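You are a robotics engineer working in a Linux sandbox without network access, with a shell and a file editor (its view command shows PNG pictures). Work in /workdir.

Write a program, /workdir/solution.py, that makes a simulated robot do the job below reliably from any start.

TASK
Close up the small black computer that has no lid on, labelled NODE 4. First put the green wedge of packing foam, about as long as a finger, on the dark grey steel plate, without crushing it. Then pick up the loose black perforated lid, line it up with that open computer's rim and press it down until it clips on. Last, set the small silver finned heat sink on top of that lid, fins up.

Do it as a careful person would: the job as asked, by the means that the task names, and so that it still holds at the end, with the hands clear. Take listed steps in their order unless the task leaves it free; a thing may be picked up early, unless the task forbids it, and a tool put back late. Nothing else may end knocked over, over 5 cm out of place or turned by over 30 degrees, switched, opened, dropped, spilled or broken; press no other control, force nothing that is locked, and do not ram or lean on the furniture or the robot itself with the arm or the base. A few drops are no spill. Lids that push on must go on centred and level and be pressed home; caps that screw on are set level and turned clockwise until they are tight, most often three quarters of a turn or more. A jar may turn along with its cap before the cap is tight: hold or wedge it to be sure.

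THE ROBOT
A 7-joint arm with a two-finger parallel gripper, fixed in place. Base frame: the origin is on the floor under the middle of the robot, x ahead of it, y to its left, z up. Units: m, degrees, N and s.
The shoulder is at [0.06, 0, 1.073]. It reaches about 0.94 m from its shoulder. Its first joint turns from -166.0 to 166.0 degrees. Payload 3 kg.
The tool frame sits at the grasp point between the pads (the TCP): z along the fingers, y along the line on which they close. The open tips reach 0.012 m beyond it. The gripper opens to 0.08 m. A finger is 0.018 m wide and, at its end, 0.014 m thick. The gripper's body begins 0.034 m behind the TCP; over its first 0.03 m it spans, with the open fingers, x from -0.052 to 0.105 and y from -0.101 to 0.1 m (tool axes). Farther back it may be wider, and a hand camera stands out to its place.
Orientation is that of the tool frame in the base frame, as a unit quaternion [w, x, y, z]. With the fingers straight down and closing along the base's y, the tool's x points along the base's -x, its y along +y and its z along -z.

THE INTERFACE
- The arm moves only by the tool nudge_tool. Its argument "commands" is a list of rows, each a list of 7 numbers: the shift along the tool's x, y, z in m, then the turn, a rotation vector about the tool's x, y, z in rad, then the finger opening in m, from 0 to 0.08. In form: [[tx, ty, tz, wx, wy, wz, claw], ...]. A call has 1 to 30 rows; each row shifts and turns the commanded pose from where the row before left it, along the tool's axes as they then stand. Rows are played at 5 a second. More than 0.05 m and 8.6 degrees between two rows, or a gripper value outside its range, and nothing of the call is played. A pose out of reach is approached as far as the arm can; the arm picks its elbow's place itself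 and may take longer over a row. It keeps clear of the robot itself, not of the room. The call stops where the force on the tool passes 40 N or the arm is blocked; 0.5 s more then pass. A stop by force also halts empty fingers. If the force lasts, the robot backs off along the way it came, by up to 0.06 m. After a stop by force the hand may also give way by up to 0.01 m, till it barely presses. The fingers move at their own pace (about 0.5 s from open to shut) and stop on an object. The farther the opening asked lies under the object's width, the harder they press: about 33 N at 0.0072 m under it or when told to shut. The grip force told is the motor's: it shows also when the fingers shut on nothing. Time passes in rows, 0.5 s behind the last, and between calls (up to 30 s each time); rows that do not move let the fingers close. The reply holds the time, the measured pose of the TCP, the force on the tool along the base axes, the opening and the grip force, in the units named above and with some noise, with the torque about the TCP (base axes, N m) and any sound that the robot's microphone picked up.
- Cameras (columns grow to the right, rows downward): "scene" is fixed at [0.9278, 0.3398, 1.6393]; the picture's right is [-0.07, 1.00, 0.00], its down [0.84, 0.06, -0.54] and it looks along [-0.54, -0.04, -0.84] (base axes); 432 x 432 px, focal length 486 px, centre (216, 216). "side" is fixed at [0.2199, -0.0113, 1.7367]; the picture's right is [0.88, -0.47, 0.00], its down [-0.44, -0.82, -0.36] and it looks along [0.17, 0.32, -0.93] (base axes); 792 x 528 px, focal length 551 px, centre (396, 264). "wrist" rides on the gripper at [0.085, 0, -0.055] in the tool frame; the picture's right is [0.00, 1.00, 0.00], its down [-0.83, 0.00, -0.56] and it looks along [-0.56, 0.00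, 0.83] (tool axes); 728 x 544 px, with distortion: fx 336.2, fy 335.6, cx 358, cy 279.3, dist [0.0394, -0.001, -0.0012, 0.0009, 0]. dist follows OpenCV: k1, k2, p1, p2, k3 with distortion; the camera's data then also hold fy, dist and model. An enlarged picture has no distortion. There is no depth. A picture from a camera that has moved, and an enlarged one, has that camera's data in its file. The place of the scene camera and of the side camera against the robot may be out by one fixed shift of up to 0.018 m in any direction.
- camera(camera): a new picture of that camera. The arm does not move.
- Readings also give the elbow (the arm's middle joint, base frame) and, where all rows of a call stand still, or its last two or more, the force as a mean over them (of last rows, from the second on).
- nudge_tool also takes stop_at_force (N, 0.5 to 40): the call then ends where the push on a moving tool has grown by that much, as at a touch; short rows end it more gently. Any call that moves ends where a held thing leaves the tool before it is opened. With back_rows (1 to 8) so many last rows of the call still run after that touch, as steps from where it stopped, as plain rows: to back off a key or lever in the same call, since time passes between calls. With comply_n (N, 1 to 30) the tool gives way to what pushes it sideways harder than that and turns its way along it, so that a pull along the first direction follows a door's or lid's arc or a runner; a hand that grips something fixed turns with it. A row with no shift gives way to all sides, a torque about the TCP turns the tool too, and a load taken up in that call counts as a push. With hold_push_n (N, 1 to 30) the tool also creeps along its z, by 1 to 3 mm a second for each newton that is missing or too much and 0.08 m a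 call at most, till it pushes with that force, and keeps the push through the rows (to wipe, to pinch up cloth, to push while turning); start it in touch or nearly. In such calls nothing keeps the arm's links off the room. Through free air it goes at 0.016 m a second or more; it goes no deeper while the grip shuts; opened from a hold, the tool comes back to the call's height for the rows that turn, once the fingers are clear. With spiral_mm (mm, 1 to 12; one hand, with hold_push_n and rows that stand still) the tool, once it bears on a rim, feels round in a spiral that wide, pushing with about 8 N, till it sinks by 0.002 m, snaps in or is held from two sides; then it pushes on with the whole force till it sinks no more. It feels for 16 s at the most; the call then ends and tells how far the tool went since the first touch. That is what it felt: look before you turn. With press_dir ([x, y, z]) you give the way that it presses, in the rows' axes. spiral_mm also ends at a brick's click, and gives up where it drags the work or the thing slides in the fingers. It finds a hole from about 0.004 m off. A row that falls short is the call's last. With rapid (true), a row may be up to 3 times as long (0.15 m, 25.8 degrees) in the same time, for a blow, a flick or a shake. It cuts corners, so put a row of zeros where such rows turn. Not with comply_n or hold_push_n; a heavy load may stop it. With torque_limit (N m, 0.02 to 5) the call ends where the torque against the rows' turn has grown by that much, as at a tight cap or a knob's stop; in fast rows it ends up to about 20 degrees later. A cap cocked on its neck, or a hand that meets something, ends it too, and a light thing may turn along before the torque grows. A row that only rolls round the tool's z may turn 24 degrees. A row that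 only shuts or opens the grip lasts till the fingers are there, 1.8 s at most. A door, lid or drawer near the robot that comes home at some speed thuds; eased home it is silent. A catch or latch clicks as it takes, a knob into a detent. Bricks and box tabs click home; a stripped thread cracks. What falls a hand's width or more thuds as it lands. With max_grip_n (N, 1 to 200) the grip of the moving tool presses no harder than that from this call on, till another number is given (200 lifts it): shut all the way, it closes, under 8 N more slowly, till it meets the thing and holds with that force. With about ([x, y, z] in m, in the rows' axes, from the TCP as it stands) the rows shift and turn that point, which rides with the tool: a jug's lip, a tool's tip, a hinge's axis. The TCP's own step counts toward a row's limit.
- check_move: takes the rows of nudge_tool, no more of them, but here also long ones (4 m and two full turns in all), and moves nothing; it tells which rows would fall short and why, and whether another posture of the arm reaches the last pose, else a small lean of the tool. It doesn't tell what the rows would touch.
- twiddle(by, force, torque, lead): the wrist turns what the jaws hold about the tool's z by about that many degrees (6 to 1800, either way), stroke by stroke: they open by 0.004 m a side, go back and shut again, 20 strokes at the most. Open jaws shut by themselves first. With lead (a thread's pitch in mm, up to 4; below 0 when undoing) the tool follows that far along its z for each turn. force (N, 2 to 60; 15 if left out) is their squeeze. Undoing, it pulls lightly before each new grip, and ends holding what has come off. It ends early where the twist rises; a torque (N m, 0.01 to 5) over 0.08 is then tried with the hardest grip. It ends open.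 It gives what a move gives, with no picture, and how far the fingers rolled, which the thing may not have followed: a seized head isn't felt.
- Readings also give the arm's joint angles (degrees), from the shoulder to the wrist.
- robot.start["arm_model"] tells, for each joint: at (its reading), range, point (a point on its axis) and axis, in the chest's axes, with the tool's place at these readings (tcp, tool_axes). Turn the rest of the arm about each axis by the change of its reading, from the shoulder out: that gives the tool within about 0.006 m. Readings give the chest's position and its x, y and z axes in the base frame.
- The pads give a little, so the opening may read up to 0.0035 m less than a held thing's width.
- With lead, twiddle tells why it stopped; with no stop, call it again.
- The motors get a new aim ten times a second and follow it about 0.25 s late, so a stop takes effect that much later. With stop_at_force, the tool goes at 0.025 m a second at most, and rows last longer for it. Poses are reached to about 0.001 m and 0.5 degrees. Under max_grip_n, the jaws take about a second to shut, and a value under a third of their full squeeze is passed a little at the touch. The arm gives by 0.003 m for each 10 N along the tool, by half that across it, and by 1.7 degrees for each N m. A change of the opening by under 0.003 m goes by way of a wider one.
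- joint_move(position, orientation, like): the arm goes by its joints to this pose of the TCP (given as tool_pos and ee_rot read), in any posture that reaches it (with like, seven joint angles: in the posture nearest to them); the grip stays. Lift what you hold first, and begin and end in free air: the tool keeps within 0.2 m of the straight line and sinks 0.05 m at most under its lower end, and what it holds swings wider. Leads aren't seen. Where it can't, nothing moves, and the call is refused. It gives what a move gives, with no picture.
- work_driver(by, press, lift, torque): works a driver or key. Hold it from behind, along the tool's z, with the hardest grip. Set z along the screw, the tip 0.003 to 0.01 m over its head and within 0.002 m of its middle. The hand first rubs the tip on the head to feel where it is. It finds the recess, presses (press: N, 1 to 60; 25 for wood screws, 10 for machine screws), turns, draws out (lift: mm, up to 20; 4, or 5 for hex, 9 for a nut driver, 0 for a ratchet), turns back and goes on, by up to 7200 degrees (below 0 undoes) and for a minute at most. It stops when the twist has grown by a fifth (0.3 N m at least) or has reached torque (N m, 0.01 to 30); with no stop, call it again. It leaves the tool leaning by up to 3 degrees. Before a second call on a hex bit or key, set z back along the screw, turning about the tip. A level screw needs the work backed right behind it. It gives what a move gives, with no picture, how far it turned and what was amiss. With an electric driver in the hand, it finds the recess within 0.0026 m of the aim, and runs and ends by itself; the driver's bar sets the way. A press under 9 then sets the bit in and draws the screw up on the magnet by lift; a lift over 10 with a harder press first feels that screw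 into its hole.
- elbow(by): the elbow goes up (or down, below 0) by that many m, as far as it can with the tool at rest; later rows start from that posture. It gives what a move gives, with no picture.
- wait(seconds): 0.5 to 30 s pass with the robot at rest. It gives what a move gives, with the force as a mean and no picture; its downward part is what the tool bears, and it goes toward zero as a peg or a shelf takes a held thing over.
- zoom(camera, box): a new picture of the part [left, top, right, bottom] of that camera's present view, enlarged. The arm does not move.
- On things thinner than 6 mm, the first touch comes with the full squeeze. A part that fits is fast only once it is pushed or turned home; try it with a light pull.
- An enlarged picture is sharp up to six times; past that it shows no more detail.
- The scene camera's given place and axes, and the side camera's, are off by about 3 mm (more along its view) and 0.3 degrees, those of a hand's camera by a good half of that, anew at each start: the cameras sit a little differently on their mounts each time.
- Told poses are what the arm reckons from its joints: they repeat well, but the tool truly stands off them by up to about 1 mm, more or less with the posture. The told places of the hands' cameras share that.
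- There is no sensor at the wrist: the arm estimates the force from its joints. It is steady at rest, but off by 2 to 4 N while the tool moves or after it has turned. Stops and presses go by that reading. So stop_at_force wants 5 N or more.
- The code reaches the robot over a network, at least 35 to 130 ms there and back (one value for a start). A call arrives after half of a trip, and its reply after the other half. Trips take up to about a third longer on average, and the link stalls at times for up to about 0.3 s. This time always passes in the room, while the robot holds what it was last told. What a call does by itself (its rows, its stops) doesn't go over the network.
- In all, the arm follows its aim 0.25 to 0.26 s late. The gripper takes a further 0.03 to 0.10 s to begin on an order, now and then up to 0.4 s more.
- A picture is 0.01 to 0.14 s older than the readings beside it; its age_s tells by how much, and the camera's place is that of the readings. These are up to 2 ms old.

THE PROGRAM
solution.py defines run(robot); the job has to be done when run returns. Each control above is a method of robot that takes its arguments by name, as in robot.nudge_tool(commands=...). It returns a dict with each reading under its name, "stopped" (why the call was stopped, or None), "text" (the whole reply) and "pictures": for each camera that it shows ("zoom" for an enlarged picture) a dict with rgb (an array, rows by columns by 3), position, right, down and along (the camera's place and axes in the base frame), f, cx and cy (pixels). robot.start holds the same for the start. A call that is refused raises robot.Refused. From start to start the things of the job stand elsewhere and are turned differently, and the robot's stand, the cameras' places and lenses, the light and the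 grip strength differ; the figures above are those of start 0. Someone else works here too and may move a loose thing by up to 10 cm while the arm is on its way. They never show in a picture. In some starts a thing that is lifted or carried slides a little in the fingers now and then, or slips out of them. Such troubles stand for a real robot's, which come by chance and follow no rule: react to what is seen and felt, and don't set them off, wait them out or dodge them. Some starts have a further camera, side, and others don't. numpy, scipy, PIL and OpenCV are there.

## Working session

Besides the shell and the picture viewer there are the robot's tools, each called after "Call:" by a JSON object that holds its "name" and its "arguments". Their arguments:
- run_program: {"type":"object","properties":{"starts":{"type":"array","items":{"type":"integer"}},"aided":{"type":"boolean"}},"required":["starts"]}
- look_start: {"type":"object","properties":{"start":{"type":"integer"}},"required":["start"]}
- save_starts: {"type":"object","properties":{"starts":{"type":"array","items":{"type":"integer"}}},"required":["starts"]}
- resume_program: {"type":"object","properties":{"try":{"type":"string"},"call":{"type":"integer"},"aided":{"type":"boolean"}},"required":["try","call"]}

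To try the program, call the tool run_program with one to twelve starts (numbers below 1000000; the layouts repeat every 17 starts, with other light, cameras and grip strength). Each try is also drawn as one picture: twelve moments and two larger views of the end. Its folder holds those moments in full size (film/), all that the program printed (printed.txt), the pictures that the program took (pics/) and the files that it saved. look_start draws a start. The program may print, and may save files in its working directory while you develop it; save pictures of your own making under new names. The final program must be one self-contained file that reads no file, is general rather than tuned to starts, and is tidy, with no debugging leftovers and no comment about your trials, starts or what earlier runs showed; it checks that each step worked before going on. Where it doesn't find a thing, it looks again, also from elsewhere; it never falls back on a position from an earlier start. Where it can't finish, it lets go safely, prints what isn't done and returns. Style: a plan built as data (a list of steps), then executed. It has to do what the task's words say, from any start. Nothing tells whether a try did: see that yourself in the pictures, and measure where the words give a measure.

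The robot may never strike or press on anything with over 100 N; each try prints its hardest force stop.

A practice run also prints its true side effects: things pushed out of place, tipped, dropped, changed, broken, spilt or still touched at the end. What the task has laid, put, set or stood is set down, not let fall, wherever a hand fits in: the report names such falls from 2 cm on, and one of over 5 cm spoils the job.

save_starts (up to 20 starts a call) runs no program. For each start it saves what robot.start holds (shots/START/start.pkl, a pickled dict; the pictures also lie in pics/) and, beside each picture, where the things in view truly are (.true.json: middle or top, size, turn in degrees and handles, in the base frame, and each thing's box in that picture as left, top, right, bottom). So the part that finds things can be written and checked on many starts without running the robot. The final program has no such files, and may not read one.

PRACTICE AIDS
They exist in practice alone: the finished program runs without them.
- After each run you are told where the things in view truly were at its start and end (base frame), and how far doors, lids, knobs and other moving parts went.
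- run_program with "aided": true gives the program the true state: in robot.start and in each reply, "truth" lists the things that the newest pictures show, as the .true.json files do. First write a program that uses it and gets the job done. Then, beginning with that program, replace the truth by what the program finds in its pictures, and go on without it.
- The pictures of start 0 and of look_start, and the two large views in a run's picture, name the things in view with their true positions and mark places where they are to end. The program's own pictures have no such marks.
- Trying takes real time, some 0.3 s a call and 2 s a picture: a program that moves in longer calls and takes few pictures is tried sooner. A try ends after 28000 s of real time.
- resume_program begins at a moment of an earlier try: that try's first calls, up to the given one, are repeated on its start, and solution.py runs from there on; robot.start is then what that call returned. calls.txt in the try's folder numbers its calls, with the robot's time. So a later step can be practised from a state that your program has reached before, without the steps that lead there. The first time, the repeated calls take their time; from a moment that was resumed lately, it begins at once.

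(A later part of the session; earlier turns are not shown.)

Call:
{"name": "resume_program", "arguments": {"try": "012_start0", "call": 23, "aided": true}}

```text
start 0: the program ran to its end; ended at 61 s after 25 calls; force stops 0; side effects: foam wedge tipped; picture: runs/013_start0/film.png
truly, at the start (base frame, m): foam wedge middle [0.696, 0.34, 0.835], turned -91.0 degrees; steel plate middle [0.358, 0.086, 0.782], turned 50.0 degrees; studded computer middle [0.71, 0.333, 0.817], turned 87.0 degrees; heat sink middle [0.399, 0.565, 0.785], turned -3.0 degrees; black computer lid middle [0.43, 0.3, 0.782], turned -90.0 degrees
truly, at the end (base frame, m): foam wedge middle [0.703, 0.323, 0.831], turned -100.0 degrees; steel plate middle [0.358, 0.086, 0.782], turned 50.0 degrees; studded computer middle [0.71, 0.333, 0.817], turned 87.0 degrees; heat sink middle [0.399, 0.565, 0.785], turned -3.0 degrees; black computer lid middle [0.43, 0.3, 0.782], turned -90.0 degrees; node 4 power button middle [0.689, 0.286, 0.82], slid to -0.0 (shut 0.0, open 0.001); memory card middle [0.708, 0.29, 0.809], turned 177.0 degrees; adapter lead plug middle [0.751, 0.296, 0.813], turned 87.0 degrees; router power plug middle [0.672, 0.409, 0.813], turned -92.0 degrees; mini router middle [0.711, 0.427, 0.817], turned -92.0 degrees; adapter lead plug middle [0.789, 0.386, 0.813], turned -92.0 degrees; clear computer lid middle [0.831, 0.363, 0.828], turned -92.0 degrees; fan-cooled computer middle [0.831, 0.352, 0.817], turned -92.0 degrees; node 2 cooling fan middle [0.832, 0.371, 0.823], turned to -0.0 degrees (shut 0.0, open 360.0); foam board middle [0.802, 0.434, 0.792], turned -90.0 degrees; adapter lead plug middle [0.762, 0.479, 0.813],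 turned 88.0 degrees
truly, parts that move: node 2 cooling fan turns from 0 (shut) to 360 (open) degrees: -0 at the start, -0 to -0 on the way, -0 at the end; node 4 power button slides from 0 (shut) to 1 (open) mm: -0 at the start, -0 to -0 on the way, -0 at the end
--- free
grip 26.1 z 0.8439 w 0.0211 4.9  ([0.697, 0.34, 0.836], -92.0, 9)
still 27.2 z 0.844 w 0.0199 1.7 stopped in row 1: the held thing left th ([0.697, 0.34, 0.836], -92.0, 9)
lift 28.6 z 0.8737 w 0.0199 1.7  ([0.696, 0.34, 0.866], -92.0, 9)
down 30.6 z 0.8444 w 0.0199 1.3  ([0.697, 0.341, 0.837], -92.0, 9)
open 31.8 z 0.8444 w 0.0417 0.0  ([0.698, 0.34, 0.835], -91.0, 12)
--- step
grip 33.4 z 0.8438 w 0.0207 5.2  ([0.698, 0.339, 0.837], -92.0, 9)
still 34.2 z 0.8438 w 0.0226 7.6 stopped in row 1: the held thing left th ([0.698, 0.339, 0.835], -92.0, 13)
lift 35.9 z 0.8734 w 0.0195 0.0 stopped in row 4: the held thing left th ([0.701, 0.321, 0.829], -121.0, 34)
down 37.9 z 0.8451 w 0.0195 0.0  ([0.702, 0.321, 0.83], -120.0, 37)
open 39.0 z 0.8434 w 0.0417 0.1  ([0.702, 0.32, 0.83], -117.0, 35)
--- mg8
grip 41.0 z 0.8434 w 0.0211 0.1  ([0.703, 0.323, 0.831], -100.0, 40)
still 42.3 z 0.8434 w 0.0207 0.1  ([0.703, 0.323, 0.831], -100.0, 40)
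lift 43.7 z 0.8733 w 0.0207 0.2  ([0.703, 0.323, 0.831], -100.0, 40)
down 45.7 z 0.8433 w 0.0207 0.1  ([0.703, 0.323, 0.831], -100.0, 40)
open 46.9 z 0.8434 w 0.0417 0.0  ([0.703, 0.323, 0.831], -100.0, 40)
--- mg5
grip 48.8 z 0.8434 w 0.0195 0.0  ([0.703, 0.323, 0.831], -100.0, 40)
still 49.6 z 0.8434 w 0.0195 0.1  ([0.703, 0.323, 0.831], -100.0, 40)
lift 51.0 z 0.8735 w 0.0195 0.0  ([0.703, 0.323, 0.831], -100.0, 40)
down 53.0 z 0.8436 w 0.0195 0.2  ([0.703, 0.323, 0.831], -100.0, 40)
open 54.1 z 0.8436 w 0.0417 0.1  ([0.703, 0.323, 0.831], -100.0, 40)
--- mg5b
grip 56.1 z 0.8436 w 0.0195 0.1  ([0.703, 0.323, 0.831], -100.0, 40)
still 56.9 z 0.8436 w 0.0195 0.1  ([0.703, 0.323, 0.831], -100.0, 40)
lift 58.3 z 0.8734 w 0.0195 0.2  ([0.703, 0.323, 0.831], -100.0, 40)
down 60.2 z 0.8437 w 0.0195 0.1  ([0.703, 0.323, 0.831], -100.0, 40)
open 61.4 z 0.8437 w 0.0417 0.0  ([0.703, 0.323, 0.831], -100.0, 40)
```

```bash
cd /workdir && cat > solution.py <<'E'
import numpy as np
def run(robot):
    def W(r):
        t=[t for t in r.get('truth') or [] if t['name']=='foam wedge']
        return t and (t[0]['centre'],t[0]['yaw'],t[0]['tilt'])
    def n(tag,rows,**k):
        r=robot.nudge_tool(commands=rows,**k)
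        print(tag,r['clock'],'z',r['tool_pos'][2],'w',r['width'],r['gripper_force'],(r['stopped'] or '')[:140],W(r)); return r
    def series(k):
        out=[]
        for i in range(k):
            r=robot.wait(seconds=0.5); out.append((r['clock'],r['width'],r['gripper_force'],r['stopped'] and 'S'))
        print('   ',out)
    r=robot.camera(camera='wrist'); print(list(r), r['text'][:300])
    r=robot.check_move(commands=[[0,0,0,0,0,0,0.04]]); print(list(r), r['text'][:300])
    Z=lambda o,dz=0:[0,0,dz,0,0,0,o]
    for name,o,mg,pre in (('free',0.020,200,[]),('free19',0.019,200,[]),('mg8',0.020,8,[]),('mg6',0.020,6,[]),('shut3',0.0,3,[]),('shut2',0.0,2,[]),('mg3',0.020,3,[])):
        print('---',name)
        n('grip',[Z(p) for p in pre]+[Z(o)],max_grip_n=mg)
        series(6)
        n('still',[Z(o)])
        n('open',[Z(0.036)]*2,max_grip_n=200)
        series(2)
E
```

```text
(no output)
```

Call:
{"name": "resume_program", "arguments": {"try": "012_start0", "call": 23, "aided": true}}

```text
start 0: the program ran to its end; ended at 113 s after 79 calls; force stops 0; side effects: foam wedge tipped; picture: runs/014_start0/film.png
truly, at the start (base frame, m): foam wedge middle [0.696, 0.34, 0.835], turned -91.0 degrees; steel plate middle [0.358, 0.086, 0.782], turned 50.0 degrees; studded computer middle [0.71, 0.333, 0.817], turned 87.0 degrees; heat sink middle [0.399, 0.565, 0.785], turned -3.0 degrees; black computer lid middle [0.43, 0.3, 0.782], turned -90.0 degrees
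truly, at the end (base frame, m): foam wedge middle [0.702, 0.319, 0.83], turned -90.0 degrees; steel plate middle [0.358, 0.086, 0.782], turned 50.0 degrees; studded computer middle [0.71, 0.329, 0.817], turned 88.0 degrees; heat sink middle [0.399, 0.565, 0.785], turned -3.0 degrees; black computer lid middle [0.43, 0.3, 0.782], turned -90.0 degrees; node 4 power button middle [0.689, 0.282, 0.82], slid to -0.0 (shut 0.0, open 0.001); memory card middle [0.708, 0.287, 0.809], turned 178.0 degrees; router reset button middle [0.718, 0.396, 0.819], slid to -0.0 (shut 0.0, open 0.001); adapter lead plug middle [0.751, 0.293, 0.813], turned 88.0 degrees; router power plug middle [0.672, 0.409, 0.813], turned -92.0 degrees; mini router middle [0.711, 0.427, 0.817], turned -92.0 degrees; adapter lead plug middle [0.789, 0.386, 0.813], turned -92.0 degrees; clear computer lid middle [0.831, 0.363, 0.828], turned -92.0 degrees; fan-cooled computer middle [0.83, 0.352, 0.817], turned -92.0 degrees; foam board middle [0.801, 0.434, 0.792], turned -90.0 degrees; adapter lead plug middle [0.762, 0.479, 0.813], turned 88.0 degrees
truly, parts that move: node 4 power button slides from 0 (shut) to 1 (open) mm: -0 at the start, -0 to -0 on the way, -0 at the end; router reset button slides from 0 (shut) to 1 (open) mm: -0 at the start, -0 to -0 on the way, -0 at the end; node 2 cooling fan turns from 0 (shut) to 360 (open) degrees: -0 at the start, -0 to -0 on the way, -0 at the end
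195, 1.4, None), (44.2, 0.0195, 1.9, None)]
still 45.0 z 0.8437 w 0.0195 1.7  ([0.698, 0.339, 0.839], -92.0, 10)
open 46.2 z 0.8437 w 0.0355 0.0  ([0.7, 0.341, 0.834], -94.0, 10)
    [(47.3, 0.0355, 0.1, None), (48.4, 0.0355, 0.1, None)]
--- mg8
grip 49.9 z 0.8437 w 0.0218 6.6  ([0.7, 0.336, 0.834], -91.0, 9)
    [(51.0, 0.0203, 1.8, None), (52.1, 0.0203, 1.8, None), (53.2, 0.0203, 1.4, None), (54.2, 0.0203, 1.6, None), (55.3, 0.0203, 1.7, None), (56.4, 0.0203, 1.6, None)]
still 57.2 z 0.8437 w 0.0203 1.0 stopped in row 1: the held thing left the tool; the commanded pose is now the measured one ([0.7, 0.336, 0.834], -91.0, 9)
open 58.8 z 0.8437 w 0.0363 0.0  ([0.701, 0.336, 0.834], -91.0, 8)
    [(59.8, 0.0363, 0.0, None), (60.9, 0.0363, 0.1, None)]
--- mg6
grip 62.5 z 0.8437 w 0.0218 3.2  ([0.7, 0.336, 0.834], -92.0, 9)
    [(63.6, 0.0335, 0.0, None), (64.6, 0.0215, 4.4, None), (65.7, 0.0316, 4.4, None), (66.8, 0.0207, 2.2, None), (67.9, 0.0203, 0.9, None), (69.0, 0.0203, 1.0, None)]
still 69.7 z 0.8437 w 0.0203 0.5  ([0.706, 0.326, 0.833], -85.0, 7)
open 70.9 z 0.8437 w 0.0363 0.0  ([0.705, 0.326, 0.83], -86.0, 4)
    [(72.0, 0.0363, 0.1, None), (73.1, 0.0363, 0.1, None)]
--- shut3
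grip 75.3 z 0.8436 w 0.0199 8.0  ([0.707, 0.326, 0.83], -85.0, 5)
    [(76.4, 0.0199, 1.0, None), (77.5, 0.0199, 1.3, None), (78.6, 0.0199, 1.5, None), (79.7, 0.0199, 1.6, None), (80.8, 0.0199, 1.5, None), (81.8, 0.0199, 0.9, None)]
still 82.6 z 0.8437 w 0.0199 0.9  ([0.707, 0.326, 0.83], -85.0, 5)
open 83.8 z 0.8437 w 0.0359 0.1  ([0.703, 0.324, 0.831], -100.0, 40)
    [(84.9, 0.0359, 0.1, None), (86.0, 0.0359, 0.1, None)]
--- shut2
grip 89.9 z 0.8462 w 0.0 25.7  ([0.703, 0.32, 0.83], -91.0, 48)
    [(91.0, 0.0, 25.6, None), (92.0, 0.0, 25.7, None), (93.1, 0.0, 25.6, None), (94.2, 0.0, 25.6, None), (95.3, 0.0, 25.7, None), (96.3, 0.0, 25.7, None)]
still 97.1 z 0.8447 w 0.0 26.3  ([0.702, 0.32, 0.829], -91.0, 47)
open 98.3 z 0.8437 w 0.0359 0.0  ([0.702, 0.319, 0.83], -90.0, 40)
    [(99.4, 0.0359, 0.0, None), (100.5, 0.0359, 0.0, None)]
--- mg3
grip 102.0 z 0.8437 w 0.0199 0.1  ([0.702, 0.319, 0.83], -90.0, 40)
    [(103.1, 0.0199, 0.1, None), (104.2, 0.0199, 0.0, None), (105.3, 0.0199, 0.0, None), (106.4, 0.0199, 0.0, None), (107.4, 0.0199, 0.1, None), (108.5, 0.0199, 0.0, None)]
still 109.3 z 0.8437 w 0.0199 0.1  ([0.702, 0.319, 0.83], -90.0, 40)
open 110.9 z 0.8438 w 0.0359 0.0  ([0.702, 0.319, 0.83], -90.0, 40)
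    [(111.9, 0.0359, 0.1, None), (113.0, 0.0359, 0.1, None)]
```

```bash
cd /workdir && head -14 runs/014_start0/printed.txt | cut -c1-400; grep -n "max_grip" -A3 runs/006_start*/log.txt 2>/dev/null | head -5; ls runs/006_start10; grep -n "grip" dev/aided2.py | head -20
```

```text
['stopped', 'text', 'taken', 'truth', 'pictures'] taken
['stopped', 'text', 'every row is in reach', 'truth', 'pictures'] every row is in reach
--- free
grip 26.3 z 0.8436 w 0.0211 5.5  ([0.697, 0.341, 0.836], -92.0, 9)
    [(27.3, 0.0199, 2.2, None), (28.4, 0.0199, 2.1, None), (29.5, 0.0199, 2.4, None), (30.6, 0.0199, 2.2, None), (31.6, 0.0199, 2.2, None), (32.7, 0.0199, 1.4, None)]
still 33.5 z 0.8436 w 0.0199 1.7 stopped in row 1: the held thing left the tool; the commanded pose is now the measured one ([0.697, 0.341, 0.836], -92.0, 9)
open 34.6 z 0.8436 w 0.0359 0.0  ([0.698, 0.34, 0.835], -93.0, 12)
    [(35.7, 0.0359, 0.0, None), (36.8, 0.0359, 0.0, None)]
--- free19
grip 37.8 z 0.8436 w 0.0203 4.0  ([0.698, 0.339, 0.839], -92.0, 10)
    [(38.9, 0.0195, 1.8, None), (39.9, 0.0195, 1.7, None), (41.0, 0.0195, 1.7, None), (42.1, 0.0195, 1.5, None), (43.2, 0.0195, 1.4, None), (44.2, 0.0195, 1.9, None)]
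still 45.0 z 0.8437 w 0.0195 1.7  ([0.698, 0.339, 0.839], -92.0, 10)
open 46.2 z 0.8437 w 0.0355 0.0  ([0.7, 0.341, 0.834], -94.0, 10)
    [(47.3, 0.0355, 0.1, None), (48.4, 0.0355, 0.1, None)]
calls.txt
film
film.png
log.txt
pics
pics.json
printed.txt
solution.py
32:    def grip(s,w,n=1,**k):
35:        s.note('grip',None)
62:        ex=[l[:90] for l in r['text'].split('\n') if l.split(':')[0] not in ('clock','tool_pos','ee_rot','wrist_force','ft_torque','width','gripper_force','joint angles','elbow','chest position','chest axes','mean force',"joints allow a turn about the tool's z of")]
63:        log(r['clock'],what,r['tool_pos'],'w',r['width'],r['gripper_force'],'q',[round(x) for x in r['joint angles']],ex,*upd(r))
94:        a.go(p,down(y),stop_at_force=7); a.held='W'; a.grip(0,max_grip_n=4)
98:        P=S['P']; a.go([P[0],P[1],0.8055],down(y),stop_at_force=7); a.grip(0.05); a.go(a.p+[0,0,0.08]); a.held=None; snap('Wplate')
104:        L=S['L']; a.go([L[0],L[1],0.785],down(y),stop_at_force=6); a.held='L'; a.grip(0,max_grip_n=40)
114:        a.grip(0.08); a.go(a.p+[0,0,0.06]); a.held=None; snap('closed')
122:        H=S['H']; a.go([H[0],H[1],0.794],R,stop_at_force=7); a.held='H'; a.grip(0,max_grip_n=25)
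126:        a.go([C[0],C[1],0.84],down(y),stop_at_force=6); a.grip(0.06); a.go(a.p+[0,0,0.07]); a.held=None; snap('end')
```

```bash
cd /workdir && cat > solution.py <<'E'
import numpy as np
from scipy.spatial.transform import Rotation
np.set_printoptions(precision=1,suppress=True)
def run(robot):
    f=open('log.txt','w')
    r=robot.start; w,x,y,z=r['ee_rot']; R=Rotation.from_quat([x,y,z,w]).as_matrix(); c=np.array(r['tool_pos']); 
    def n(d,k=1,**o):
        nonlocal c
        d=np.array(d,float)/1000; c=c+d
        r=robot.nudge_tool(commands=[[*map(float,R.T@d/k),0,0,0,0.0]]*k+[[0]*7],**o)
        w,x,y,z=r['ee_rot']; Q=Rotation.from_quat([x,y,z,w]).as_matrix()
        print(d*1000,k,o,'err',(np.array(r['tool_pos'])-c)*1000,np.round(np.degrees(Rotation.from_matrix(Q@R.T).as_rotvec()),2).tolist(),file=f,flush=True)
    for s in (0,0.1,0.4,1,4):
        for sg in (1,1,-1,-1): n((sg*s,0,0))
    for i in range(3):
        n((0,0,-8),6,stop_at_force=6); n((0,0,8))
    for i in range(6): n((0,0,-1))
E
```

```text
(no output)
```

Call:
{"name": "resume_program", "arguments": {"try": "012_start0", "call": 97}}

```text
start 0: the program ran to its end; ended at 160 s after 32 calls; force stops 0; side effects: foam wedge was dropped, not set down; foam wedge was let fall 8 cm into its place; picture: runs/015_start0/film.png
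truly, at the start (base frame, m): foam wedge middle [0.696, 0.34, 0.835], turned -91.0 degrees; steel plate middle [0.358, 0.086, 0.782], turned 50.0 degrees; studded computer middle [0.71, 0.333, 0.817], turned 87.0 degrees; heat sink middle [0.399, 0.565, 0.785], turned -3.0 degrees; black computer lid middle [0.43, 0.3, 0.782], turned -90.0 degrees
truly, at the end (base frame, m): foam wedge middle [0.448, 0.129, 0.789], turned -77.0 degrees; steel plate middle [0.358, 0.086, 0.782], turned 50.0 degrees; studded computer middle [0.71, 0.333, 0.817], turned 87.0 degrees; heat sink middle [0.399, 0.565, 0.785], turned -3.0 degrees; black computer lid middle [0.43, 0.3, 0.782], turned -90.0 degrees; router power plug middle [0.672, 0.409, 0.813], turned -92.0 degrees; mini router middle [0.711, 0.427, 0.817], turned -92.0 degrees; adapter lead plug middle [0.751, 0.296, 0.813], turned 87.0 degrees; black computer lid middle [0.72, 0.515, 0.831], turned 88.0 degrees; studded computer middle [0.72, 0.515, 0.817], turned 88.0 degrees; adapter lead plug middle [0.789, 0.386, 0.813], turned -92.0 degrees; adapter lead plug middle [0.762, 0.479, 0.813], turned 88.0 degrees; dark foam shaving middle [0.791, 0.171, 0.781], turned -90.0 degrees; torn card scrap middle [0.758, 0.096, 0.783], its own corners [[0.752, 0.134, 0.783], [0.721, 0.09, 0.791], [0.769, 0.061, 0.786], [0.798, 0.104, 0.784]], 100% lying open; foam board middle [0.802, 0.434, 0.792], turned -90.0 degrees; clear computer lid middle [0.831, 0.363, 0.828], turned -92.0 degrees
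truly, parts that move: node 4 power button slides from 0 (shut) to 1 (open) mm: -0 at the start, -0 to -0 on the way, -0 at the end; router reset button slides from 0 (shut) to 1 (open) mm: -0 at the start, -0 to -0 on the way, -0 at the end; node 2 cooling fan turns from 0 (shut) to 360 (open) degrees: -0 at the start, -0 to -0 on the way, -0 at the end; power strip switch turns from -11 (shut) to 11 (open) degrees: -11 at the start, -11 to -11 on the way, -11 at the end
```

```bash
cd /workdir && cat runs/015_start0/log.txt
```

```text
[0. 0. 0.] 1 {} err [0. 0. 0.] [0.0, 0.0, 0.0]
[0. 0. 0.] 1 {} err [0. 0. 0.] [0.0, 0.0, 0.0]
[0. 0. 0.] 1 {} err [0. 0. 0.] [0.0, 0.0, 0.0]
[0. 0. 0.] 1 {} err [0. 0. 0.] [0.0, 0.0, 0.0]
[0.1 0.  0. ] 1 {} err [ 1.  -0.2  0.6] [0.0, 0.0, 0.0]
[0.1 0.  0. ] 1 {} err [ 0.9 -0.1  0.6] [0.0, 0.0, 0.0]
[-0.1  0.   0. ] 1 {} err [ 1.  -0.1  0.6] [0.0, 0.0, 0.0]
[-0.1  0.   0. ] 1 {} err [ 1.1 -0.1  0.6] [0.0, 0.0, 0.0]
[0.4 0.  0. ] 1 {} err [ 0.7 -0.1  0.6] [0.0, 0.0, 0.0]
[0.4 0.  0. ] 1 {} err [ 0.3 -0.1  0.6] [0.0, 0.0, 0.0]
[-0.4  0.   0. ] 1 {} err [ 0.7 -0.1  0.6] [0.0, 0.0, 0.0]
[-0.4  0.   0. ] 1 {} err [ 1.1 -0.1  0.6] [0.0, 0.0, 0.0]
[1. 0. 0.] 1 {} err [ 0.1 -0.1  0.6] [0.0, 0.0, 0.0]
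[1. 0. 0.] 1 {} err [-0.1  0.1  0.7] [0.0, 0.0, 0.0]
[-1.  0.  0.] 1 {} err [0.9 0.1 0.7] [0.0, 0.0, 0.0]
[-1.  0.  0.] 1 {} err [0.9 0.1 0.7] [0.0, 0.0, 0.0]
[4. 0. 0.] 1 {} err [0.2 0.3 0.9] [0.0, 0.0, 0.0]
[4. 0. 0.] 1 {} err [0.2 0.3 0.4] [0.0, 0.0, 0.0]
[-4.  0.  0.] 1 {} err [0.2 0.3 0.6] [0.0, 0.0, 0.0]
[-4.  0.  0.] 1 {} err [ 0.6 -0.2  0.4] [0.0, 0.0, 0.0]
[ 0.  0. -8.] 6 {'stop_at_force': 6} err [0.2 0.6 0.9] [0.0, 0.0, 0.0]
[0. 0. 8.] 1 {} err [0.2 0.4 0.7] [0.0, 0.0, 0.0]
[ 0.  0. -8.] 6 {'stop_at_force': 6} err [0.3 0.6 1.1] [0.0, 0.0, 0.0]
[0. 0. 8.] 1 {} err [0.4 0.5 0.4] [0.0, 0.0, 0.0]
[ 0.  0. -8.] 6 {'stop_at_force': 6} err [0.4 0.5 0.9] [0.0, 0.0, 0.0]
[0. 0. 8.] 1 {} err [0.4 0.5 1.2] [0.0, 0.0, 0.0]
[ 0.  0. -1.] 1 {} err [0.6 0.6 1.2] [0.0, 0.0, 0.0]
[ 0.  0. -1.] 1 {} err [0.5 0.5 1.2] [0.0, 0.0, 0.0]
[ 0.  0. -1.] 1 {} err [0.5 0.5 1.2] [0.0, 0.0, 0.0]
[ 0.  0. -1.] 1 {} err [0.4 0.6 1.2] [0.0, 0.0, 0.0]
[ 0.  0. -1.] 1 {} err [0.5 0.5 1.2] [0.0, 0.0, 0.0]
[ 0.  0. -1.] 1 {} err [0.5 0.4 1.2] [0.0, 0.0, 0.0]
```

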